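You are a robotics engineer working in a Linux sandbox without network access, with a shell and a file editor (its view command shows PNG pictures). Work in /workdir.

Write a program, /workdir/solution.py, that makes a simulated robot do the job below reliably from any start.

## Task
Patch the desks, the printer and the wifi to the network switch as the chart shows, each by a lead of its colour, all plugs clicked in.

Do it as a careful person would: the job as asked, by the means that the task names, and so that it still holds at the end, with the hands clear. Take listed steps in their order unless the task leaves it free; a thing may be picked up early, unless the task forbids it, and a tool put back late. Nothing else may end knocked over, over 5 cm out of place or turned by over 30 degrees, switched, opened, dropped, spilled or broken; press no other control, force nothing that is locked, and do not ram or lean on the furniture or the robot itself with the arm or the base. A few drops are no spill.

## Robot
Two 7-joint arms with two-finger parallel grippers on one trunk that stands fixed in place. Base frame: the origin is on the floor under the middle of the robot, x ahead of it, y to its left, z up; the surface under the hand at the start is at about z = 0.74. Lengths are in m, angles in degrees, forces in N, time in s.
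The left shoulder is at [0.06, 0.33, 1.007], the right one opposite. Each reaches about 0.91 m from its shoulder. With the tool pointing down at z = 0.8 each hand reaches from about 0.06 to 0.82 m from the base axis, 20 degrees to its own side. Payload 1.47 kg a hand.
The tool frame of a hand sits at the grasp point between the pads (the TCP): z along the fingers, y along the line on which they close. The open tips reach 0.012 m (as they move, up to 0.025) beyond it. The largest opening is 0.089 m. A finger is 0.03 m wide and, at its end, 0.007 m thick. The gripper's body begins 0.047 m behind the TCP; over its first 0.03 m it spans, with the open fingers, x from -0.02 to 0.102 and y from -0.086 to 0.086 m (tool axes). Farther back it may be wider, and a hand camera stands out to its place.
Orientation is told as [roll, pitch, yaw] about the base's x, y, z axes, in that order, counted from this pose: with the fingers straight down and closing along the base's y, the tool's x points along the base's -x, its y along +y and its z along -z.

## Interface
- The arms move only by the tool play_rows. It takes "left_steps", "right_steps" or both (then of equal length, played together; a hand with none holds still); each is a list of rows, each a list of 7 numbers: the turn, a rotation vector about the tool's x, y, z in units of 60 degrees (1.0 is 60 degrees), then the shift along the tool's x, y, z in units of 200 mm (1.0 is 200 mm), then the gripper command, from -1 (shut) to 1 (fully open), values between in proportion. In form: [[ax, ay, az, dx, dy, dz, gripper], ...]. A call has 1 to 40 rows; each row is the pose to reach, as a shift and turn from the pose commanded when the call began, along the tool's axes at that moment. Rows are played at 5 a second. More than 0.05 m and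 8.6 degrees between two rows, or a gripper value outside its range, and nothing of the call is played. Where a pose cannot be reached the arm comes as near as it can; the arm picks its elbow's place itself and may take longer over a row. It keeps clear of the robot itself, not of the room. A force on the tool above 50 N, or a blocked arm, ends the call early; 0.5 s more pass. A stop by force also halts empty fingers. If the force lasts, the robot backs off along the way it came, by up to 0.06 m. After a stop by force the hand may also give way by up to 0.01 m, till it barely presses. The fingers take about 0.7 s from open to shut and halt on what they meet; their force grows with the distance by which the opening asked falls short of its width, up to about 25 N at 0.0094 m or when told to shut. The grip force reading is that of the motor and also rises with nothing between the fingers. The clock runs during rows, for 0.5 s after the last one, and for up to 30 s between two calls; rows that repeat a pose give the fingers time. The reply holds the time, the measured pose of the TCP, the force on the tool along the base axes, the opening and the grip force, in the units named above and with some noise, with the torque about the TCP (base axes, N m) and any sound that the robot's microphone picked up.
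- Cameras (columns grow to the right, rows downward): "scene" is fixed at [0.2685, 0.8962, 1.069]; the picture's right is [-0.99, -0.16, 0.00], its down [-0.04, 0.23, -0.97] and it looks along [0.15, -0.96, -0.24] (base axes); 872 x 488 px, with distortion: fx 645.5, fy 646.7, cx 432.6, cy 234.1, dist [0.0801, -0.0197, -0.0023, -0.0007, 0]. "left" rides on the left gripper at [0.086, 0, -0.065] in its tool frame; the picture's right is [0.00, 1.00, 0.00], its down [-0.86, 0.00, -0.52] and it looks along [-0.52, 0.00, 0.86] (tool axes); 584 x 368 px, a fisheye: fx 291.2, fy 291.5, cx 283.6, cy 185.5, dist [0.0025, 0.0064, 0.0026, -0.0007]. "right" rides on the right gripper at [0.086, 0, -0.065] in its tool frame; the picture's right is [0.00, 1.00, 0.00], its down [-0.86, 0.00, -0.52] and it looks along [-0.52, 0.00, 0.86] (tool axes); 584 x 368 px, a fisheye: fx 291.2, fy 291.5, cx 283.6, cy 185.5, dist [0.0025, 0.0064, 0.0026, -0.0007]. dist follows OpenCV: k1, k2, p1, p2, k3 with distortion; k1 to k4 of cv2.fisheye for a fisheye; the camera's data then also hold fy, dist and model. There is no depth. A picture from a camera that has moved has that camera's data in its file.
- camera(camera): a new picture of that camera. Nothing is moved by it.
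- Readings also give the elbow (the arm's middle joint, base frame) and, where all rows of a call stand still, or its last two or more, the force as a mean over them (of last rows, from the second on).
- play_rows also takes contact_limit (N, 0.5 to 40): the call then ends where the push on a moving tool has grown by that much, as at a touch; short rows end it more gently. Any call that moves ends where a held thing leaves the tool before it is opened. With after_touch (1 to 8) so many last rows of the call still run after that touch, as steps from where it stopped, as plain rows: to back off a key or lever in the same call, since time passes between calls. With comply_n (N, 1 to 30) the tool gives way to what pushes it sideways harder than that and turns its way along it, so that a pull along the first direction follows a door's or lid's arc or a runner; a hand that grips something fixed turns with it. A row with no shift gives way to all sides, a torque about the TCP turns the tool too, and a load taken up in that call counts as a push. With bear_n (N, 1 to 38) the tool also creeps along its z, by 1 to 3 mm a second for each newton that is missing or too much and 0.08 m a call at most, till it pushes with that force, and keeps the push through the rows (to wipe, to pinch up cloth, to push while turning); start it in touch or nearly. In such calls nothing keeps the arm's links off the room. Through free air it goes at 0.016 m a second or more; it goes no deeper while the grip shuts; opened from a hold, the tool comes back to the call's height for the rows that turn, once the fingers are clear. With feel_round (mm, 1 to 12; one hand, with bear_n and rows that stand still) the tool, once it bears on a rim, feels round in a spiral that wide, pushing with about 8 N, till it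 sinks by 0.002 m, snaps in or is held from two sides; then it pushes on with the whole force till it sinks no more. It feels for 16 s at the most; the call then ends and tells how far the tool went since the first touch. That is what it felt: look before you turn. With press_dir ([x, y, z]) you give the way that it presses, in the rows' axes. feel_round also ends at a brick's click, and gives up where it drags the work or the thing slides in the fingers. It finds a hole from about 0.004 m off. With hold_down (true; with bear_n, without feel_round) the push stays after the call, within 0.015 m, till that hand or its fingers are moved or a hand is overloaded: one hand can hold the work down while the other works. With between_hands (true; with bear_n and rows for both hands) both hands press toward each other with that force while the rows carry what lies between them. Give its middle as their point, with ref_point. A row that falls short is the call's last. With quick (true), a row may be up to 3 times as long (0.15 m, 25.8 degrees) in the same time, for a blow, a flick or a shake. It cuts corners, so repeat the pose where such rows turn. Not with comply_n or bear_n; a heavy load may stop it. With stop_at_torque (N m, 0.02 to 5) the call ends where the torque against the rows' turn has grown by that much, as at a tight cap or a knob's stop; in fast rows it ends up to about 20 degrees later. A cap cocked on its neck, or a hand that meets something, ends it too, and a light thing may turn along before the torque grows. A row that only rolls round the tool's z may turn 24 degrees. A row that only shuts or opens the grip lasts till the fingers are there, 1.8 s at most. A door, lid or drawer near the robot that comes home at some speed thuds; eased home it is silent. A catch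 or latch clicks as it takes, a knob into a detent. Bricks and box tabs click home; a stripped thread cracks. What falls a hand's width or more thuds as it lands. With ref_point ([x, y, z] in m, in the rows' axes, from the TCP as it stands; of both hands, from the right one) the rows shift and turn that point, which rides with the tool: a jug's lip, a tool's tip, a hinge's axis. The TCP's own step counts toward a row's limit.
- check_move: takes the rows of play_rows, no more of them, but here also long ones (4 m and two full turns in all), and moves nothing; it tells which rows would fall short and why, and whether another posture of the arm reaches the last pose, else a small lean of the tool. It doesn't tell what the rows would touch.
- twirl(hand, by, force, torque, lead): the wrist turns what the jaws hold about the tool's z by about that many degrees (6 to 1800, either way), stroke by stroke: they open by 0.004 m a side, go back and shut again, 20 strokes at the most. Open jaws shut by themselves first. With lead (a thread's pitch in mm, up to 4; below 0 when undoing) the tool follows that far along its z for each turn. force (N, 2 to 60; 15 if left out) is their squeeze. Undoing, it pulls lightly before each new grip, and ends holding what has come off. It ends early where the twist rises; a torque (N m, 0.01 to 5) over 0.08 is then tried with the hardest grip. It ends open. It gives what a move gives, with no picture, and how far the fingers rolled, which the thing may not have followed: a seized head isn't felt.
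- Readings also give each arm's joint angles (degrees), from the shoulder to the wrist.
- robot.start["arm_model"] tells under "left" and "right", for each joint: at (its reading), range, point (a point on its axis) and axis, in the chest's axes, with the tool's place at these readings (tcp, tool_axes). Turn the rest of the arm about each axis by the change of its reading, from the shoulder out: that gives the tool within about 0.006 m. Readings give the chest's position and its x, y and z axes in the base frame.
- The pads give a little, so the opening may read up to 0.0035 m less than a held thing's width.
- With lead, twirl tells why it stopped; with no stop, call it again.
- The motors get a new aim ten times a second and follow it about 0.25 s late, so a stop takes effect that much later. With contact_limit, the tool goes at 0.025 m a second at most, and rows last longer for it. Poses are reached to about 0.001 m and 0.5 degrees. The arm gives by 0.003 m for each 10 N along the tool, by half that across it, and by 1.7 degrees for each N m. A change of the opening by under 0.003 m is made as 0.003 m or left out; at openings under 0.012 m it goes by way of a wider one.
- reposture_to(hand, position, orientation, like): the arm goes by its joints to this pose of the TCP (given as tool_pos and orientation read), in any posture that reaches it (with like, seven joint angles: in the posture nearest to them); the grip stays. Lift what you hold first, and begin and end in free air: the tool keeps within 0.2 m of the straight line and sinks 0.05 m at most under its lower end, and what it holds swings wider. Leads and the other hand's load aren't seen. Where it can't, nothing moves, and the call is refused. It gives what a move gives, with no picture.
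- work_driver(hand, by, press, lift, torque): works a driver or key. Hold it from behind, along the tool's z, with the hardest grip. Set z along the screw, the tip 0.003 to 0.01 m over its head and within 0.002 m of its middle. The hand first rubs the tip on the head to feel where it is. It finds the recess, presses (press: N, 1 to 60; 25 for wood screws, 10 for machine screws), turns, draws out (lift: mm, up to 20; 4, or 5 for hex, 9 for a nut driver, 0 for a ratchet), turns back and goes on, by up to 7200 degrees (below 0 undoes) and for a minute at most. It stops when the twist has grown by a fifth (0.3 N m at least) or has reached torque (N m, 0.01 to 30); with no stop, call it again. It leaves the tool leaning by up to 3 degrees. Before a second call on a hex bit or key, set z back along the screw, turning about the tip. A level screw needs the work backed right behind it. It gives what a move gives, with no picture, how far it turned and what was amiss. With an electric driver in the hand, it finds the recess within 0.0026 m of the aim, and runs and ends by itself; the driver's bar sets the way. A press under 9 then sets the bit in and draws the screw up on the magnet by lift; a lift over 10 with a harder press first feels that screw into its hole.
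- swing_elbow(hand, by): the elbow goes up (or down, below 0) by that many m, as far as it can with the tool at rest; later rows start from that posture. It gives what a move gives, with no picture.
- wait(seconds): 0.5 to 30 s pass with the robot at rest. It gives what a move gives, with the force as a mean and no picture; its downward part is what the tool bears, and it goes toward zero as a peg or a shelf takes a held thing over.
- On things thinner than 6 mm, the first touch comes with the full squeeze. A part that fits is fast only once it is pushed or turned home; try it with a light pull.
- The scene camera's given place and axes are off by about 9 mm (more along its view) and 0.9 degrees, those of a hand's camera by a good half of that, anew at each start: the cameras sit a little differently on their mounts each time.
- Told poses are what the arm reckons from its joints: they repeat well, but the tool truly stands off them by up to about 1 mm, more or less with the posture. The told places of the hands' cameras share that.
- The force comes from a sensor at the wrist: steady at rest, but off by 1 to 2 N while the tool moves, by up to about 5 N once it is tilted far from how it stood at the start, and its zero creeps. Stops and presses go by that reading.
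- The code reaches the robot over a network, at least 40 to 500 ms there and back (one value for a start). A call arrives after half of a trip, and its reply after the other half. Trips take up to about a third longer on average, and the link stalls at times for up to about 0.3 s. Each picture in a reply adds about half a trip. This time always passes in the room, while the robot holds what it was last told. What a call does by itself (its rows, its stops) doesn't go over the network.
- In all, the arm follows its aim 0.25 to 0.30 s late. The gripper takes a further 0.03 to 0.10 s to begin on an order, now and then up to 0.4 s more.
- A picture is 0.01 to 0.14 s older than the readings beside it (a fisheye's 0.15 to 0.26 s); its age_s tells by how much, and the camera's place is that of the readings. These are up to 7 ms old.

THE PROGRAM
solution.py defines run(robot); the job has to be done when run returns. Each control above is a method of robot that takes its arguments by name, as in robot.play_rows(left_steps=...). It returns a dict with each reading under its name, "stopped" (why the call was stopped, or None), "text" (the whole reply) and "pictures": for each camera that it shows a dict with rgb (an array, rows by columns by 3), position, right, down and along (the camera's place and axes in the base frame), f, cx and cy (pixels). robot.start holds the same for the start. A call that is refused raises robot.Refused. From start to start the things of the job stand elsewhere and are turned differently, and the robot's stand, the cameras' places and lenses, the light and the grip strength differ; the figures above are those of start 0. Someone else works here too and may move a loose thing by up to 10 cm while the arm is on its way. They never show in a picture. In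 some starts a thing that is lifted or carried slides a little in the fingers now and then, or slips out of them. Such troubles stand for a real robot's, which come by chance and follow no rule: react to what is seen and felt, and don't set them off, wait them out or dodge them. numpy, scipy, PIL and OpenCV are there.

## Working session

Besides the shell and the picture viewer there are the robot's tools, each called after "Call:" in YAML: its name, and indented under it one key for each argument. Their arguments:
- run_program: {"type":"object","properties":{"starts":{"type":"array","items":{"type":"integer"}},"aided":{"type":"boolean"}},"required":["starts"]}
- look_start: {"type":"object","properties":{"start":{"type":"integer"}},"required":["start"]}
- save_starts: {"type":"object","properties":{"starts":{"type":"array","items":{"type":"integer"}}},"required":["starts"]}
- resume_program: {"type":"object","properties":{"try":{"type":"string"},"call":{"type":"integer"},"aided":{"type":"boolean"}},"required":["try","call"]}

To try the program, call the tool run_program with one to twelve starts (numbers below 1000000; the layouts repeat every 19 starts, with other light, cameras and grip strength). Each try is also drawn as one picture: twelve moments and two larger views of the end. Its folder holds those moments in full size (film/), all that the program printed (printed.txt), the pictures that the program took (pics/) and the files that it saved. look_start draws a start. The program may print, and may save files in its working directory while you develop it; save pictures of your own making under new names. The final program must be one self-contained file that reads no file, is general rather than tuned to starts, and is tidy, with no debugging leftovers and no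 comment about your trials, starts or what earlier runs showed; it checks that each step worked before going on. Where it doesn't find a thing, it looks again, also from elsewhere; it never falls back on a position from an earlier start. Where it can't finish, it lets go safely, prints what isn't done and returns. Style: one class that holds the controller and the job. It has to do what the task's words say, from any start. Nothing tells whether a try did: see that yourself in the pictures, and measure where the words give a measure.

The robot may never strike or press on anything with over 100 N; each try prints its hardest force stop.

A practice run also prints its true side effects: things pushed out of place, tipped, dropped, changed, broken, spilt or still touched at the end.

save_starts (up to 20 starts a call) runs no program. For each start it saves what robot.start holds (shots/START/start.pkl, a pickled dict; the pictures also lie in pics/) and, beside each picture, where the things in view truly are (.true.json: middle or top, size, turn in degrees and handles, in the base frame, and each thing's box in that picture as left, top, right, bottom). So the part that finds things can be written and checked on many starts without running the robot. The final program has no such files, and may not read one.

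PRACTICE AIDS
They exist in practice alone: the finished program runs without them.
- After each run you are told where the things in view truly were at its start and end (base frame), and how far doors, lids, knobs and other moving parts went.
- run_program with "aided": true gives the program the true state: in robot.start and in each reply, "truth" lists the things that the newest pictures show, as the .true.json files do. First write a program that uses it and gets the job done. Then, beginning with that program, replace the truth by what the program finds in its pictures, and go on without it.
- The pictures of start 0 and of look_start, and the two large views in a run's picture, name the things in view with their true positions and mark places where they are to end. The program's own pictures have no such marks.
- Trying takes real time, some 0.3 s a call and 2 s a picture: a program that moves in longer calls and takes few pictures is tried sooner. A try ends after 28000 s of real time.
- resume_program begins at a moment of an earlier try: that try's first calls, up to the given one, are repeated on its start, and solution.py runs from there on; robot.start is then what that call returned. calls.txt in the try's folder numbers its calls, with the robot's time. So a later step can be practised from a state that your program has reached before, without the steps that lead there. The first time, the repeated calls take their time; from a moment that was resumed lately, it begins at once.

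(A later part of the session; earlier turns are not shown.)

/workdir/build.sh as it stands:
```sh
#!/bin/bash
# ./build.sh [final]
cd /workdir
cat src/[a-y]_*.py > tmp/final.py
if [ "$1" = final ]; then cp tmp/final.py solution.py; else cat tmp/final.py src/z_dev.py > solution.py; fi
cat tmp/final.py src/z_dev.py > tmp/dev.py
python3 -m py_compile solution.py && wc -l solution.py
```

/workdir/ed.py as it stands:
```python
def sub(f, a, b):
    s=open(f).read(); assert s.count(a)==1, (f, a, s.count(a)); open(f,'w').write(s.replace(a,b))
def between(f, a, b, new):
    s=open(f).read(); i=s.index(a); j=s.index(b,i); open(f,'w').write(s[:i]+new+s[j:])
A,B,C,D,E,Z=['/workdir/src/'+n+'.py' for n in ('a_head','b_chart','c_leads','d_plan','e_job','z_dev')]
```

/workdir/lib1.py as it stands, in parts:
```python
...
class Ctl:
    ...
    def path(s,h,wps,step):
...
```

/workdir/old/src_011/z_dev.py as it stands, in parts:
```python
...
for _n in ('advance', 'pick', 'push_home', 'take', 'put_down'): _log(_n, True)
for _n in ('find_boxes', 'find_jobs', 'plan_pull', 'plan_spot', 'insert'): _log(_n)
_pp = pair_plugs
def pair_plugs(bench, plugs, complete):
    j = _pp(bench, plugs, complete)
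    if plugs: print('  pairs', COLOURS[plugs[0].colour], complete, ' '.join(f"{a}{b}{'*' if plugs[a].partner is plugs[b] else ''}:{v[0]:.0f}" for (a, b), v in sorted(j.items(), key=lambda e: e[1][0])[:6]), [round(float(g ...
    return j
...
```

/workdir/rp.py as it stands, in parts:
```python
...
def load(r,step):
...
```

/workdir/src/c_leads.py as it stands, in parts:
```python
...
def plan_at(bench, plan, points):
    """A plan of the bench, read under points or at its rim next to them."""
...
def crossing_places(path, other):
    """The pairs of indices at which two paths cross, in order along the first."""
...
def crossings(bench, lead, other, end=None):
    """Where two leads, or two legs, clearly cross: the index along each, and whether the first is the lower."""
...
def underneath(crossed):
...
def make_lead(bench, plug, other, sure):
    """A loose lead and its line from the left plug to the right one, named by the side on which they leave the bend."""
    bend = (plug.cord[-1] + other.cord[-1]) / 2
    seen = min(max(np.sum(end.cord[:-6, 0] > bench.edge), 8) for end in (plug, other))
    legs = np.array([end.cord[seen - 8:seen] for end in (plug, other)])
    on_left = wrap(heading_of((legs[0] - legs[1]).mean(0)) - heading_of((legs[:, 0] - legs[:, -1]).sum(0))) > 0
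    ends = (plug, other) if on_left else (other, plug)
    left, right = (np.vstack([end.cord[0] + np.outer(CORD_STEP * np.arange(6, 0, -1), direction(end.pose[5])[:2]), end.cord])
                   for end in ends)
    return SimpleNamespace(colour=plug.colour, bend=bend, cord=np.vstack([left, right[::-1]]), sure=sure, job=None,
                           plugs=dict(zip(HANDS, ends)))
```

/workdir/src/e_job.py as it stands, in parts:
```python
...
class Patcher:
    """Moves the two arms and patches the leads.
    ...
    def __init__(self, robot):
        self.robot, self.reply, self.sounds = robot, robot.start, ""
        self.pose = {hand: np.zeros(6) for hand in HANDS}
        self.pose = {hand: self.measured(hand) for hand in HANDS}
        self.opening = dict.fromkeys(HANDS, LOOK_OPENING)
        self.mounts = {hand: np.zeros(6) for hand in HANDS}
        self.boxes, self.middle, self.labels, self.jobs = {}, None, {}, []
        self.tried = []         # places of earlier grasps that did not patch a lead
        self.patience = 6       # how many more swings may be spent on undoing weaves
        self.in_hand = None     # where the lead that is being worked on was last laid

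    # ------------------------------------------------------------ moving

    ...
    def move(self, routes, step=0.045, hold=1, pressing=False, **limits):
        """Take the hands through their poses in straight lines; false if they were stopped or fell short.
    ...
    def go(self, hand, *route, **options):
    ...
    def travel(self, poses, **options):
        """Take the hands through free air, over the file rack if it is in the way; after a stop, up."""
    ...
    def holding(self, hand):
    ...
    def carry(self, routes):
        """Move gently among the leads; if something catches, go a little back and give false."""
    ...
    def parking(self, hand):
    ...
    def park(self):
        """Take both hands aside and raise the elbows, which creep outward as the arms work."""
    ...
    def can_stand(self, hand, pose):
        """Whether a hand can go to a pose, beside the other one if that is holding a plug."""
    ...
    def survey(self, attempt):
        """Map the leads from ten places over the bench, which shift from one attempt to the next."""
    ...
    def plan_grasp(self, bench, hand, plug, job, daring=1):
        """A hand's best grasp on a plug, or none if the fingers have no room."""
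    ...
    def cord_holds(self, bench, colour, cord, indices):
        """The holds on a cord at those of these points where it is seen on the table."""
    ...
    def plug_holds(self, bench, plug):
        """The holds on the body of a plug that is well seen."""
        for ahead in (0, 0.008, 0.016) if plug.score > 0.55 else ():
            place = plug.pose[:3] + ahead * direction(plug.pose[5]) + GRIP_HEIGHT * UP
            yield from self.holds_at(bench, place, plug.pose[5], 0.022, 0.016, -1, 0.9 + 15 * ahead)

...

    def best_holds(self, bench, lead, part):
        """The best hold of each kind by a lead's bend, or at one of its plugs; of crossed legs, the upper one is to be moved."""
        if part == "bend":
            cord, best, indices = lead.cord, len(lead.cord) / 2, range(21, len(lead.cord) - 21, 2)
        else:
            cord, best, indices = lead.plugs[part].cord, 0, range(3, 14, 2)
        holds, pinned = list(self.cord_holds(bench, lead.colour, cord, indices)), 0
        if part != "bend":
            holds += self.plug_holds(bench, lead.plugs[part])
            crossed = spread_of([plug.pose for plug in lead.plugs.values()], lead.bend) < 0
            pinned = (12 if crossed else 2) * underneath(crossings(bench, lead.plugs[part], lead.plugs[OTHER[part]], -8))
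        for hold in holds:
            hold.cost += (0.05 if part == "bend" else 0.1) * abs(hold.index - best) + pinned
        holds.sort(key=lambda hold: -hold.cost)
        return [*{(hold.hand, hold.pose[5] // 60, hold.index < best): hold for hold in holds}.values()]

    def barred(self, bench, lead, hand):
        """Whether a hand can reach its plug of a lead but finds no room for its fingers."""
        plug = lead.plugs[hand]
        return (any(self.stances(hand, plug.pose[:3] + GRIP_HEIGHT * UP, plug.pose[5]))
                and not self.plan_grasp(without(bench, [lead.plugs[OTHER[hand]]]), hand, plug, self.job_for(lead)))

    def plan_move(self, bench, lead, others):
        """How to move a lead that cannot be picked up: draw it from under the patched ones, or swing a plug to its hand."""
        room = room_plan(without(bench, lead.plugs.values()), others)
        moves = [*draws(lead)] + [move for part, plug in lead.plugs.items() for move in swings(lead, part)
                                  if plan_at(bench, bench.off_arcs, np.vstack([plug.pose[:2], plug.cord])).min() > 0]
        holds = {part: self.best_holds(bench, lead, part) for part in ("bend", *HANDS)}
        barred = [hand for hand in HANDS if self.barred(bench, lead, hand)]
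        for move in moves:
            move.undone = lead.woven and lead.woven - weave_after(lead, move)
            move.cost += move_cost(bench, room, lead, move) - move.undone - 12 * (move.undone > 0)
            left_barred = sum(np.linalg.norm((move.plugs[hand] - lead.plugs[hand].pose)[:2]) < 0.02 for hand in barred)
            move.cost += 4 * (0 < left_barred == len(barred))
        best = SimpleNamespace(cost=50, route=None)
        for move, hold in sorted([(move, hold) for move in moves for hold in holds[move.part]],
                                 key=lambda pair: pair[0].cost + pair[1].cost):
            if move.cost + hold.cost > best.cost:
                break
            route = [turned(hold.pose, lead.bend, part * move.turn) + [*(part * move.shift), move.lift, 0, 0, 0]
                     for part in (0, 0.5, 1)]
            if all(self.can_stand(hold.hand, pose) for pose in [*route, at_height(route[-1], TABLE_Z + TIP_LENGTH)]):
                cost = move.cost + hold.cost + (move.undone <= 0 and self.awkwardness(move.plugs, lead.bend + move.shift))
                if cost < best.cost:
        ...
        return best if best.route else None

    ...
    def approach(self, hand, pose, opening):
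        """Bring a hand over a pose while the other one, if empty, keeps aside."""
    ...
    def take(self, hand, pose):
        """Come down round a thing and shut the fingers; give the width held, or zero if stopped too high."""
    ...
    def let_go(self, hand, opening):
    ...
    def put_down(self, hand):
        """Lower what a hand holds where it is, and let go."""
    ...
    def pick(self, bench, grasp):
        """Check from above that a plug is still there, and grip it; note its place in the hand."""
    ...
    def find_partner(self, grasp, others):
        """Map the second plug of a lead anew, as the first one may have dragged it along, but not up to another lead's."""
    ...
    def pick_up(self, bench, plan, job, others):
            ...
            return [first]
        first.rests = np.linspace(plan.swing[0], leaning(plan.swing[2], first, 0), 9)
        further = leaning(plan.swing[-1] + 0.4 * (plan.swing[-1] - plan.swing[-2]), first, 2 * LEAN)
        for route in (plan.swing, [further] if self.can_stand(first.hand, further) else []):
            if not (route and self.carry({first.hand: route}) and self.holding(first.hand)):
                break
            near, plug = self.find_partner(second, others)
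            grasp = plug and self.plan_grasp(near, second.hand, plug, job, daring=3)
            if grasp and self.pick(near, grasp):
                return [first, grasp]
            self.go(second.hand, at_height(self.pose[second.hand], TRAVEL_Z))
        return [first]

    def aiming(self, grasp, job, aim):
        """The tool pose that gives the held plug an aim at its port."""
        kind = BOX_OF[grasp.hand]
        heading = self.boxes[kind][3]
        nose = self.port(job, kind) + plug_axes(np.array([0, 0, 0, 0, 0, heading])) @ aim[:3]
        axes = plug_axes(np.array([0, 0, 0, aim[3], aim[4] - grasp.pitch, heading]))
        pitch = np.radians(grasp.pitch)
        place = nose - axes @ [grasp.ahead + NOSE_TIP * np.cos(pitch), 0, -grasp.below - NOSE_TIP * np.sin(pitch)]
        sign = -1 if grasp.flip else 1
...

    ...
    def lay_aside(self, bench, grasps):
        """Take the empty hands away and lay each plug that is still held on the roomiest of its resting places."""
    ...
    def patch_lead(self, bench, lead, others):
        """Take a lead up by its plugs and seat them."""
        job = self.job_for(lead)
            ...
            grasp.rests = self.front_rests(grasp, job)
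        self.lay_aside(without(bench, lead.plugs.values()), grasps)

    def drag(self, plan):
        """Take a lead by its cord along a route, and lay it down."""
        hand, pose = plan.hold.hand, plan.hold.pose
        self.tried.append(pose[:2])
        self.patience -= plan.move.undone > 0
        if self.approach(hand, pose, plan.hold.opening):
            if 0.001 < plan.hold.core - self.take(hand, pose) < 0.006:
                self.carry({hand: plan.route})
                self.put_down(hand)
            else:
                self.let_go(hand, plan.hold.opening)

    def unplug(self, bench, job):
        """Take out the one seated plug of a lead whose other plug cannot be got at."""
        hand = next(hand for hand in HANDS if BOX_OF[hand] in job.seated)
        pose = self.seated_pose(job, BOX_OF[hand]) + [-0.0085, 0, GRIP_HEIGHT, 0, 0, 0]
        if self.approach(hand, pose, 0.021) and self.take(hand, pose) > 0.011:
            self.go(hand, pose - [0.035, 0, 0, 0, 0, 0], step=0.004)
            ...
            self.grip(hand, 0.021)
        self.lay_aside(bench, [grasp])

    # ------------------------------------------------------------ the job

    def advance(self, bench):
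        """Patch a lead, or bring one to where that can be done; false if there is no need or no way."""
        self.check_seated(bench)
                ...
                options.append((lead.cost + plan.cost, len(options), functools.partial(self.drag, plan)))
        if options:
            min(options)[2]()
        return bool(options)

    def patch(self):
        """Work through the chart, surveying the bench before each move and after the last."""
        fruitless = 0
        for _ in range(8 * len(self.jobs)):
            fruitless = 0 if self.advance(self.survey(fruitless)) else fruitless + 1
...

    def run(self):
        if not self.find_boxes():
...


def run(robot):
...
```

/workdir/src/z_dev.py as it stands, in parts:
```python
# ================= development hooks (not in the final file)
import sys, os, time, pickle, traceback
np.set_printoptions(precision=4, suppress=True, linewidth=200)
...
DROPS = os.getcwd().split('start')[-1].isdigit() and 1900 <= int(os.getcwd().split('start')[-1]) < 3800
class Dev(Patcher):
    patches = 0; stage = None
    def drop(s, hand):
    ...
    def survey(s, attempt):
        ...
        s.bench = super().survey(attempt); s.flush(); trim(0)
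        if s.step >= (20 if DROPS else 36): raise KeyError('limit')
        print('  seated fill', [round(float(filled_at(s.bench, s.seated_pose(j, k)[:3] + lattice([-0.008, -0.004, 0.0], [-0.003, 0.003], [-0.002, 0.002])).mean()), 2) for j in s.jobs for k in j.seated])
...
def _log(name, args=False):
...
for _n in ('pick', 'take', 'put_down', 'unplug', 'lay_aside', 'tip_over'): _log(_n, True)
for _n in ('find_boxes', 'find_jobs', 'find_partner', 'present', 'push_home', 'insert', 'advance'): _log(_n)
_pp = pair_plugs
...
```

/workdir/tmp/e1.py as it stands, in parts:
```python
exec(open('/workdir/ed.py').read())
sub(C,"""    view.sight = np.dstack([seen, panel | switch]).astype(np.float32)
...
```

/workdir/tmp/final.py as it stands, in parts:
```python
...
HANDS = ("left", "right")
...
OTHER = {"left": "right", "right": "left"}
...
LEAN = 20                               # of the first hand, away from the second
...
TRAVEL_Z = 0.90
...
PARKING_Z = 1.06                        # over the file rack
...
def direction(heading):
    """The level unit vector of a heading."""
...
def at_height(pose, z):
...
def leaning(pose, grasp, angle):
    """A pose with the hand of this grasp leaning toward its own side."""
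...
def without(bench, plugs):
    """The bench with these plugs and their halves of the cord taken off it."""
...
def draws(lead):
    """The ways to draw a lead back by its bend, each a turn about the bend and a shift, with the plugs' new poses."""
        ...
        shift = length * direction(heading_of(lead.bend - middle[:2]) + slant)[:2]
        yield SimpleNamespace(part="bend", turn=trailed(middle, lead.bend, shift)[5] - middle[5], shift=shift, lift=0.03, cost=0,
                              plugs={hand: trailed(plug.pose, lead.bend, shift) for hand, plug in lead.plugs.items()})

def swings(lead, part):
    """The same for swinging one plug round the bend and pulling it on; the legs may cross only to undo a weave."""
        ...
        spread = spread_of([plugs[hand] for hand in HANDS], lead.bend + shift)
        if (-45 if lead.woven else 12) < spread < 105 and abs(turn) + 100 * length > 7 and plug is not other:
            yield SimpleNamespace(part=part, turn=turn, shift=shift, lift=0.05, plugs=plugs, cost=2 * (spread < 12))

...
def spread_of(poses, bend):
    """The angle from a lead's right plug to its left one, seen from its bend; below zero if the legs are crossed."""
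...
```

View /workdir/tmp/a.png

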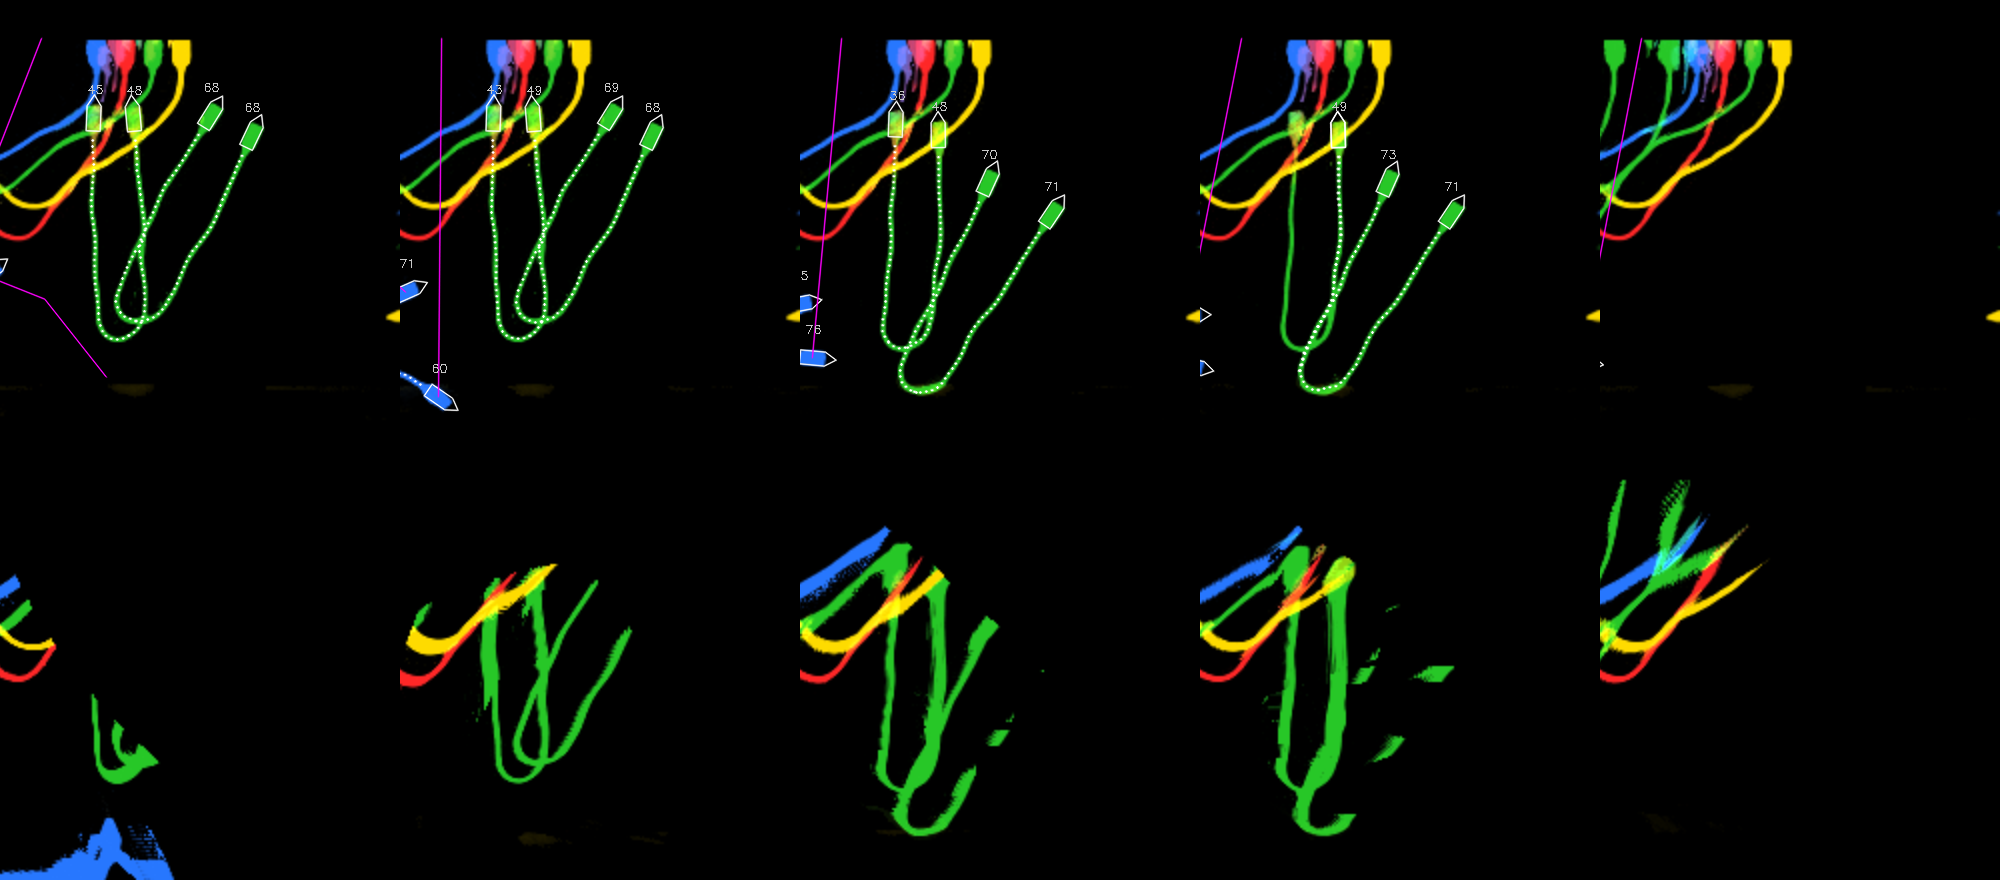

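```bash
cd /workdir && python3 - <<'EOF'
import cv2,numpy as np
ims=[]
for k in (14,15,17,18,23):
    for n in ('map','mini'):
        im=cv2.imread(f'/workdir/runs/028_start91/{n}{k:02d}.png'); ims.append(im[180:,190:590])
cv2.imwrite('/workdir/tmp/b.png',np.vstack([np.hstack(ims[0::2]),np.hstack(ims[1::2])]))
EOF
python3 mp.py 4 0.55 028_91:0,3,4,5,9,10,11,12,13,14,24,25,26,31,32,33
```

```text
(no output)
```

View /workdir/tmp/b.png

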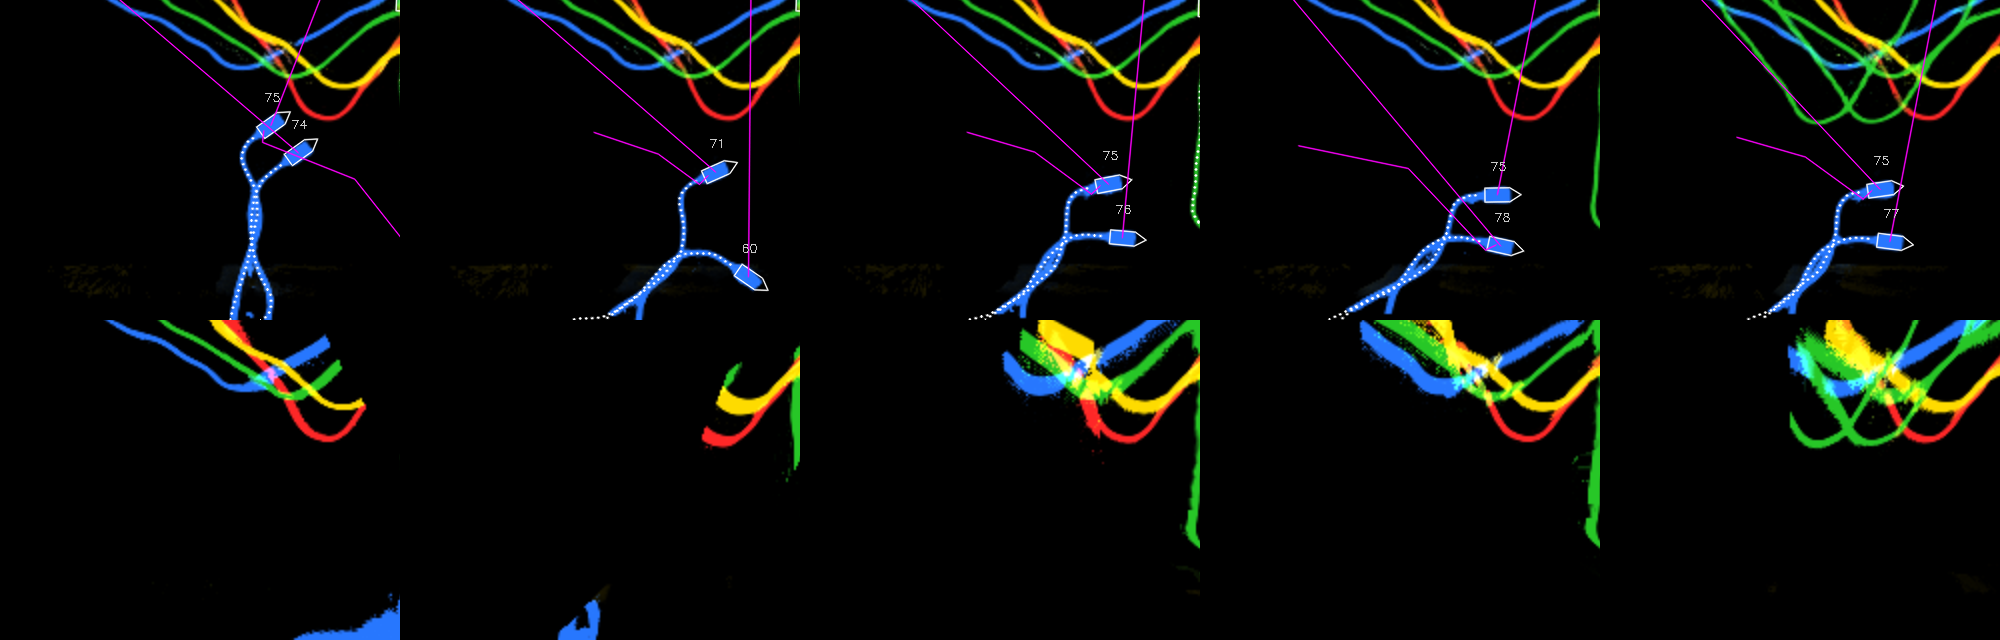

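View /workdir/tmp/a.png

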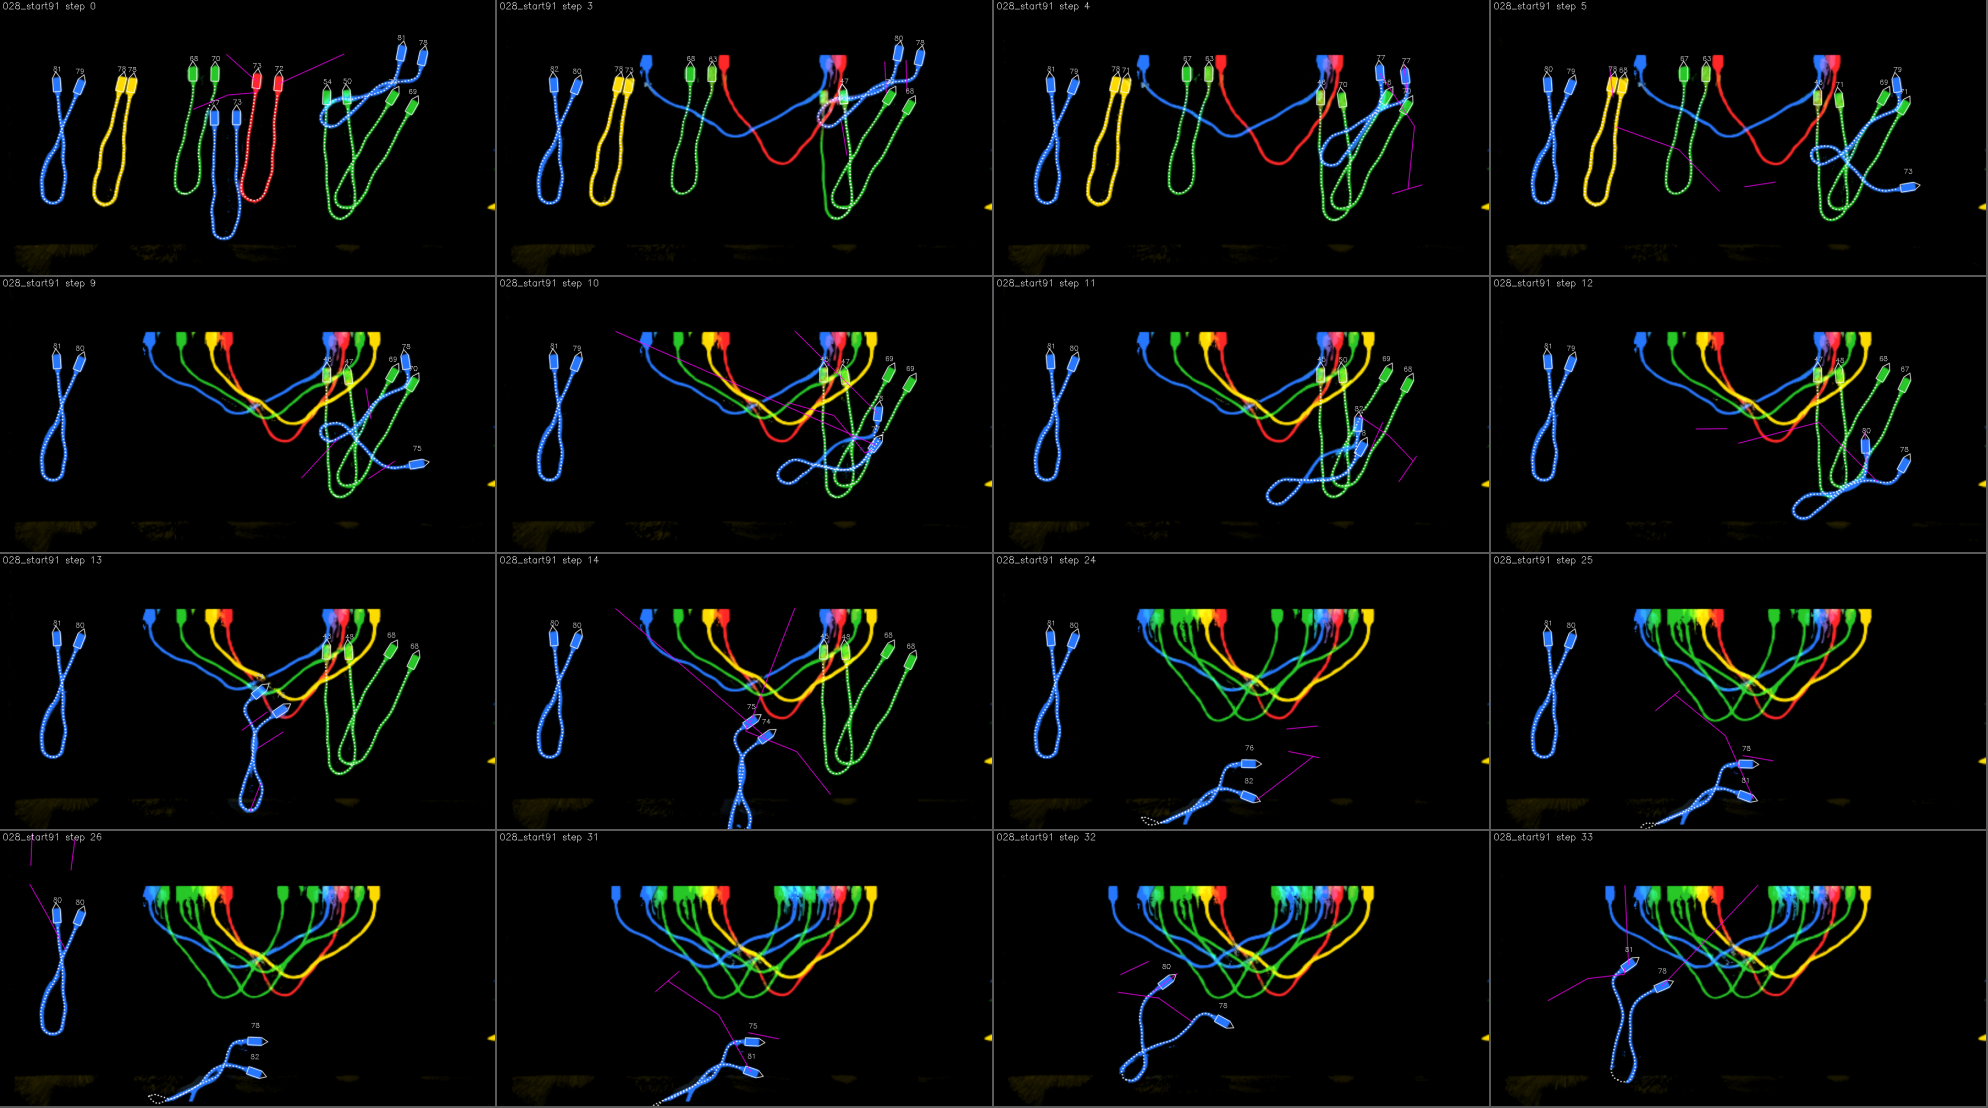

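```bash
cd /workdir; grep -n "== step" runs/028_start91/out.txt | sed -n '1,20p' | cut -c1-90; grep -rn "RESUME" old/*/z_dev.py | head -3; ls runs/028_start91 | head -8
```

```text
17:== step 0 call 21 t=24.4 real=29 cpu=3 seated=0
118:== step 1 call 94 t=165.0 real=259 cpu=18 seated=2
165:== step 2 call 126 t=233.1 real=360 cpu=32 seated=2
266:== step 3 call 199 t=369.4 real=591 cpu=47 seated=4
311:== step 4 call 230 t=431.2 real=683 cpu=59 seated=4
356:== step 5 call 262 t=501.2 real=790 cpu=72 seated=4
400:== step 6 call 293 t=574.7 real=890 cpu=87 seated=4
502:== step 7 call 369 t=711.0 real=1100 cpu=100 seated=6
546:== step 8 call 401 t=775.6 real=1194 cpu=110 seated=6
641:== step 9 call 471 t=900.6 real=1442 cpu=120 seated=8
683:== step 10 call 502 t=960.1 real=1524 cpu=128 seated=8
750:== step 11 call 560 t=1067.4 real=1683 cpu=138 seated=8
792:== step 12 call 590 t=1127.5 real=1755 cpu=146 seated=8
833:== step 13 call 620 t=1194.6 real=1870 cpu=154 seated=8
876:== step 14 call 651 t=1253.1 real=1950 cpu=162 seated=8
943:== step 15 call 709 t=1363.0 real=2192 cpu=174 seated=8
1011:== step 16 call 768 t=1469.8 real=2411 cpu=185 seated=8
1054:== step 17 call 799 t=1527.5 real=2545 cpu=192 seated=8
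1121:== step 18 call 857 t=1642.8 real=2775 cpu=212 seated=8
1190:== step 19 call 917 t=1768.3 real=3005 cpu=230 seated=8
calls.txt
film
film.png
map00.png
map01.png
map02.png
map03.png
map04.png
```

```bash
cd /workdir && cat > tmp/e2.py <<'EOF'
exec(open('/workdir/ed.py').read())
# on-edge recovery, lower draws
sub(D," and abs(turn) + 100 * length > 7 and plug is not other:\n            yield SimpleNamespace(part=part, turn=turn, shift=shift, lift=0.05, plugs=plugs, cost=2 * (spread < 12))",
 " and abs(turn) + 100 * length > 7:\n            yield SimpleNamespace(part=part, turn=turn, shift=shift, lift=0.05, plugs=plugs,\n                                  cost=2 * (spread < 12) + 3 * (plug is other))")
sub(D,"shift=shift, lift=0.03, cost=0,","shift=shift, lift=0.02, cost=0,")
sub(E,"for ahead in (0, 0.008, 0.016) if plug.score > 0.55 else ():","for ahead in (0, 0.008, 0.016) if plug.score > 0.45 else ():")
between(E,"    def best_holds(","    def barred(",'''    def leg_holds(self, bench, lead, part):
        """The holds by which a plug can be swung: outside the patched cords, on its leg alone, the upper one of crossed legs."""
        plug, other = lead.plugs[part], lead.plugs[OTHER[part]]
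        covered = plan_at(bench, bench.off_arcs, np.vstack([plug.pose[:2], plug.cord])) == 0
        crossed = spread_of([end.pose for end in lead.plugs.values()], lead.bend) < 0
        pinned = (12 if crossed else 2) * underneath(crossings(bench, plug, other, -8)) + 8 * covered.any()
        for hold in [*self.plug_holds(bench, plug), *self.cord_holds(bench, lead.colour, plug.cord, range(3, 14, 2))]:
            doubled = hold.index > 0 and np.linalg.norm(other.cord - hold.pose[:2], axis=1).min() < 0.006
            hold.cost += 0.1 * abs(hold.index) + 2 * doubled + pinned
            if not covered[hold.index + 1:].any():
                yield hold

    def best_holds(self, bench, lead, part):
        """The best hold of each kind by a lead's bend, or at one of its plugs."""
        if part == "bend":
            holds = list(self.cord_holds(bench, lead.colour, lead.cord, range(21, len(lead.cord) - 21, 2)))
            for hold in holds:
                hold.index -= len(lead.cord) // 2
                hold.cost += 0.05 * abs(hold.index)
        else:
            holds = list(self.leg_holds(bench, lead, part))
        holds.sort(key=lambda hold: -hold.cost)
        return [*{(hold.hand, hold.pose[5] // 60, hold.index < 0): hold for hold in holds}.values()]

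''')
sub(E,"""        moves = [*draws(lead)] + [move for part, plug in lead.plugs.items() for move in swings(lead, part)
                                  if plan_at(bench, bench.off_arcs, np.vstack([plug.pose[:2], plug.cord])).min() > 0]
        holds = {part: self.best_holds(bench, lead, part) for part in ("bend", *HANDS)}
""","""        holds = {part: self.best_holds(bench, lead, part) for part in ("bend", *HANDS)}
        moves = [*draws(lead), *(move for hand in HANDS if holds[hand] for move in swings(lead, hand))]
""")
# naming
sub(C,'''named by the side on which they leave the bend."""''','''named by the side on which they leave the bend.

    Legs that seem to cross, but with neither clearly on top, count as touching: a wrong guess would twist them.
    """''')
sub(C,"    ends = (plug, other) if on_left else (other, plug)\n","""    unclear = len(crossing_places(plug.cord[:-8], other.cord[:-8])) - len(crossings(bench, plug, other, -8))
    ends = (plug, other) if (on_left + unclear) % 2 else (other, plug)
""")
# hang a lead whose second plug came along
between(E,"        first.rests = np.linspace(plan.swing[0]","    def aiming(",'''        first.rests = np.linspace(plan.swing[0], leaning(plan.swing[2], first, 0), 9)
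        route = plan.swing
        for _ in range(2):
            if not (self.can_stand(first.hand, route[0]) and self.carry({first.hand: route}) and self.holding(first.hand)):
                break
            near, plug = self.find_partner(second, others)
            grasp = plug and self.plan_grasp(near, second.hand, plug, job, daring=3)
            if grasp and self.pick(near, grasp):
                return [first, grasp]
            self.go(second.hand, at_height(self.pose[second.hand], TRAVEL_Z))
            if plug:
                route = [leaning(plan.swing[2] + 0.4 * (plan.swing[2] - plan.swing[1]), first, 2 * LEAN)]
            else:       # it has come along; legs that are twisted together unwind as they hang
                self.travel({second.hand: self.parking(second.hand)})
                inward = np.array([max(bench.edge + 0.1 - plan.swing[0][0], 0), 0, 0, 0, 0, 0])
                route = [at_height(plan.swing[0], PARKING_Z) + inward, plan.swing[2] + inward]
                first.rests = first.rests[5:] + inward
        return [first]

''')
# outcome of each move
sub(E,'''        """Take a lead up by its plugs and seat them."""''','''        """Take a lead up by its plugs and seat them; if that fails, lay it down and give false."""''')
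sub(E,"            self.in_hand = None\n            return\n","            self.in_hand = None\n            return True\n")
sub(E,"        self.lay_aside(without(bench, lead.plugs.values()), grasps)\n","        self.lay_aside(without(bench, lead.plugs.values()), grasps)\n        return False\n")
between(E,"    def drag(","    def unplug(",'''    def drag(self, plan):
        """Take a lead along a route and lay it down; false if it was missed or is caught."""
        hand, pose = plan.hold.hand, plan.hold.pose
        self.tried.append(pose[:2])
        self.patience -= plan.move.undone > 0
        if not self.approach(hand, pose, plan.hold.opening):
            return False
        if not 0.001 < plan.hold.core - self.take(hand, pose) < 0.006:
            self.let_go(hand, plan.hold.opening)
            return False
        arrived = self.carry({hand: plan.route})
        if not arrived and self.holding(hand):
            self.tried += [pose[:2] + along * direction(pose[5])[:2] for along in np.linspace(-0.025, 0.025, 6)]
        self.put_down(hand)
        return arrived

''')
sub(E,"        self.lay_aside(bench, [grasp])\n","        self.lay_aside(bench, [grasp])\n        return not job.seated\n")
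sub(E,'''    def advance(self, bench):
        """Patch a lead, or bring one to where that can be done; false if there is no need or no way."""''','''    def next_action(self, bench):
        """The action that patches a lead or brings one to where that can be done; none if there is no need or no way."""''')
sub(E,"""        if options:
            min(options)[2]()
        return bool(options)
""","""        return min(options)[2] if options else None
""")
between(E,"        fruitless = 0\n","    def run(",'''        failures = idle = 0
        for _ in range(8 * len(self.jobs)):
            action = self.next_action(self.survey(failures))
            failures = 0 if action and action() else failures + 1
            idle = 0 if action else idle + 1
            if idle > 5 or (idle and all(len(job.seated) == 2 for job in self.jobs)):
                break

''')
sub(Z,", 'insert', 'advance'): _log(_n)",", 'insert'): _log(_n)\ndef _na(s, b):\n    a = Patcher.next_action(s, b); print('  < advance', bool(a)); return a\nDev.next_action = _na\nDev.advance = lambda s, b: (a := s.next_action(b)) and a()")
sub(Z,"        p.run()\n","""        if robot.start['clock'] > 1:
            for f in glob.glob(open('/workdir/resume.txt').read().split()[0] + '/step*.pkl'):
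                st = pickle.load(open(f, 'rb'))['state']
                if f"call {st['call']} t=" in open(os.path.dirname(f) + '/out.txt').read() and abs(float(open(os.path.dirname(f) + '/out.txt').read().split(f"call {st['call']} t=")[1].split()[0]) - robot.start['clock']) < 15:
                    vars(p).update(st); print('RESUMED', f)
            p.cap = int(open('/workdir/resume.txt').read().split()[1]); p.patch(); p.park()
        else: p.run()
""")
sub(Z,"import sys, os,","import glob, sys, os,")
sub(Z,"(20 if DROPS else 36)","s.cap")
sub(Z,"    patches = 0; stage = None","    patches = 0; stage = None; cap = 20 if DROPS else 44")
EOF
python3 tmp/e2.py && ./build.sh && python3 t30.py 3 0.7 028_93:29 028_93:33 028_91:0 028_91:4 028_91:9 028_91:11 | grep -E "###|PATCH|DRAG|Error|line" | cut -c1-330
```

```text
1861 solution.py
### 028_93:29
  DRAG draw red {hold={hand=right pose=[0.4605 0.0367 0.7635 0.0 0.0 -176.3] opening=0.0200 core=0.0080 index=9 cost=0.5018} route=([0.4605 0.0367 0.7835 0.0 0.0 -176.3], [0.4077 -0.0323 0.7835 0.0 0.0 -165.8], [0.3533 -0.1009 0.7835 0.0 0.0 -155.3]) cost=4.4954} PRED ([0.4889 0.0188 0.7466 0.0 1.2 30.6], [0.4984 0.0005 0.7461 0
### 028_93:33
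  DRAG swingl green {hold={hand=left pose=[0.3727 0.1957 0.7659 0.0 0.0 -6.4] opening=0.0140 core=0.0080 index=13 cost=4.6183} route=([0.3727 0.1957 0.8159 0.0 0.0 -6.4], [0.3714 0.2144 0.8159 0.0 0.0 2.6], [0.3673 0.2327 0.8159 0.0 0.0 11.6]) cost=11.7366} PRED ([0.4614 0.2622 0.7495 0.0 -3.5 31.1], [0.4713 0.1946 0.7495 0.0 -3
### 028_91:0
  PATCH red {'panel': 7, 'switch': 5} {grasps=({hand=left flip=0 pose=[0.4909 0.0822 0.7695 0.0 0.0 -7.2] opening=0.0280 back=0.0085 pitch=0 cost=0.4215}, {hand=right flip=0 pose=[0.4864 0.0426 0.7695 0.0 0.0 -6.0] opening=0.0280 back=0.0085 pitch=0 cost=0.4363}) swing=([0.4789 0.0828 0.8200 0.0 0.0 -7.2], [0.4745 0.1336 0.8200 
### 028_91:4
  PATCH blue {'panel': 0, 'switch': 2} {grasps=({hand=right flip=0 pose=[0.4995 -0.2011 0.7705 0.0 0.0 7.5] opening=0.0190 back=0.0085 pitch=0 cost=0.9221}, {hand=left flip=0 pose=[0.5097 -0.1544 0.7716 0.0 0.0 4.6] opening=0.0230 back=0.0045 pitch=0 cost=0.6243}) swing=([0.4917 -0.1921 0.8200 0.0 0.0 7.5], [0.4182 -0.2318 0.820
### 028_91:9
  DRAG draw blue {hold={hand=left pose=[0.4047 -0.1246 0.7701 0.0 0.0 142.9] opening=0.0140 core=0.0080 index=18 cost=1.3612} route=([0.4047 -0.1246 0.7901 0.0 0.0 142.9], [0.3789 -0.0836 0.7901 0.0 0.0 148.5], [0.3526 -0.0417 0.7901 0.0 0.0 154.0]) cost=11.3737} PRED ([0.3032 -0.1445 0.7461 0.0 2.6 -59.3], [0.4261 -0.1148 0.746
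### 028_91:11
  DRAG swingl blue {hold={hand=right pose=[0.3954 -0.1155 0.7757 0.0 0.0 -4.5] opening=0.0220 core=0.0160 index=-1 cost=1.3598} route=([0.3954 -0.1155 0.8257 0.0 0.0 -4.5], [0.4110 -0.1014 0.8257 0.0 0.0 1.5], [0.4250 -0.0857 0.8257 0.0 0.0 7.5]) cost=5.9088} PRED ([0.4092 -0.0878 0.7522 0.0 3.9 7.5], [0.3351 -0.1194 0.7473 0.0 
```

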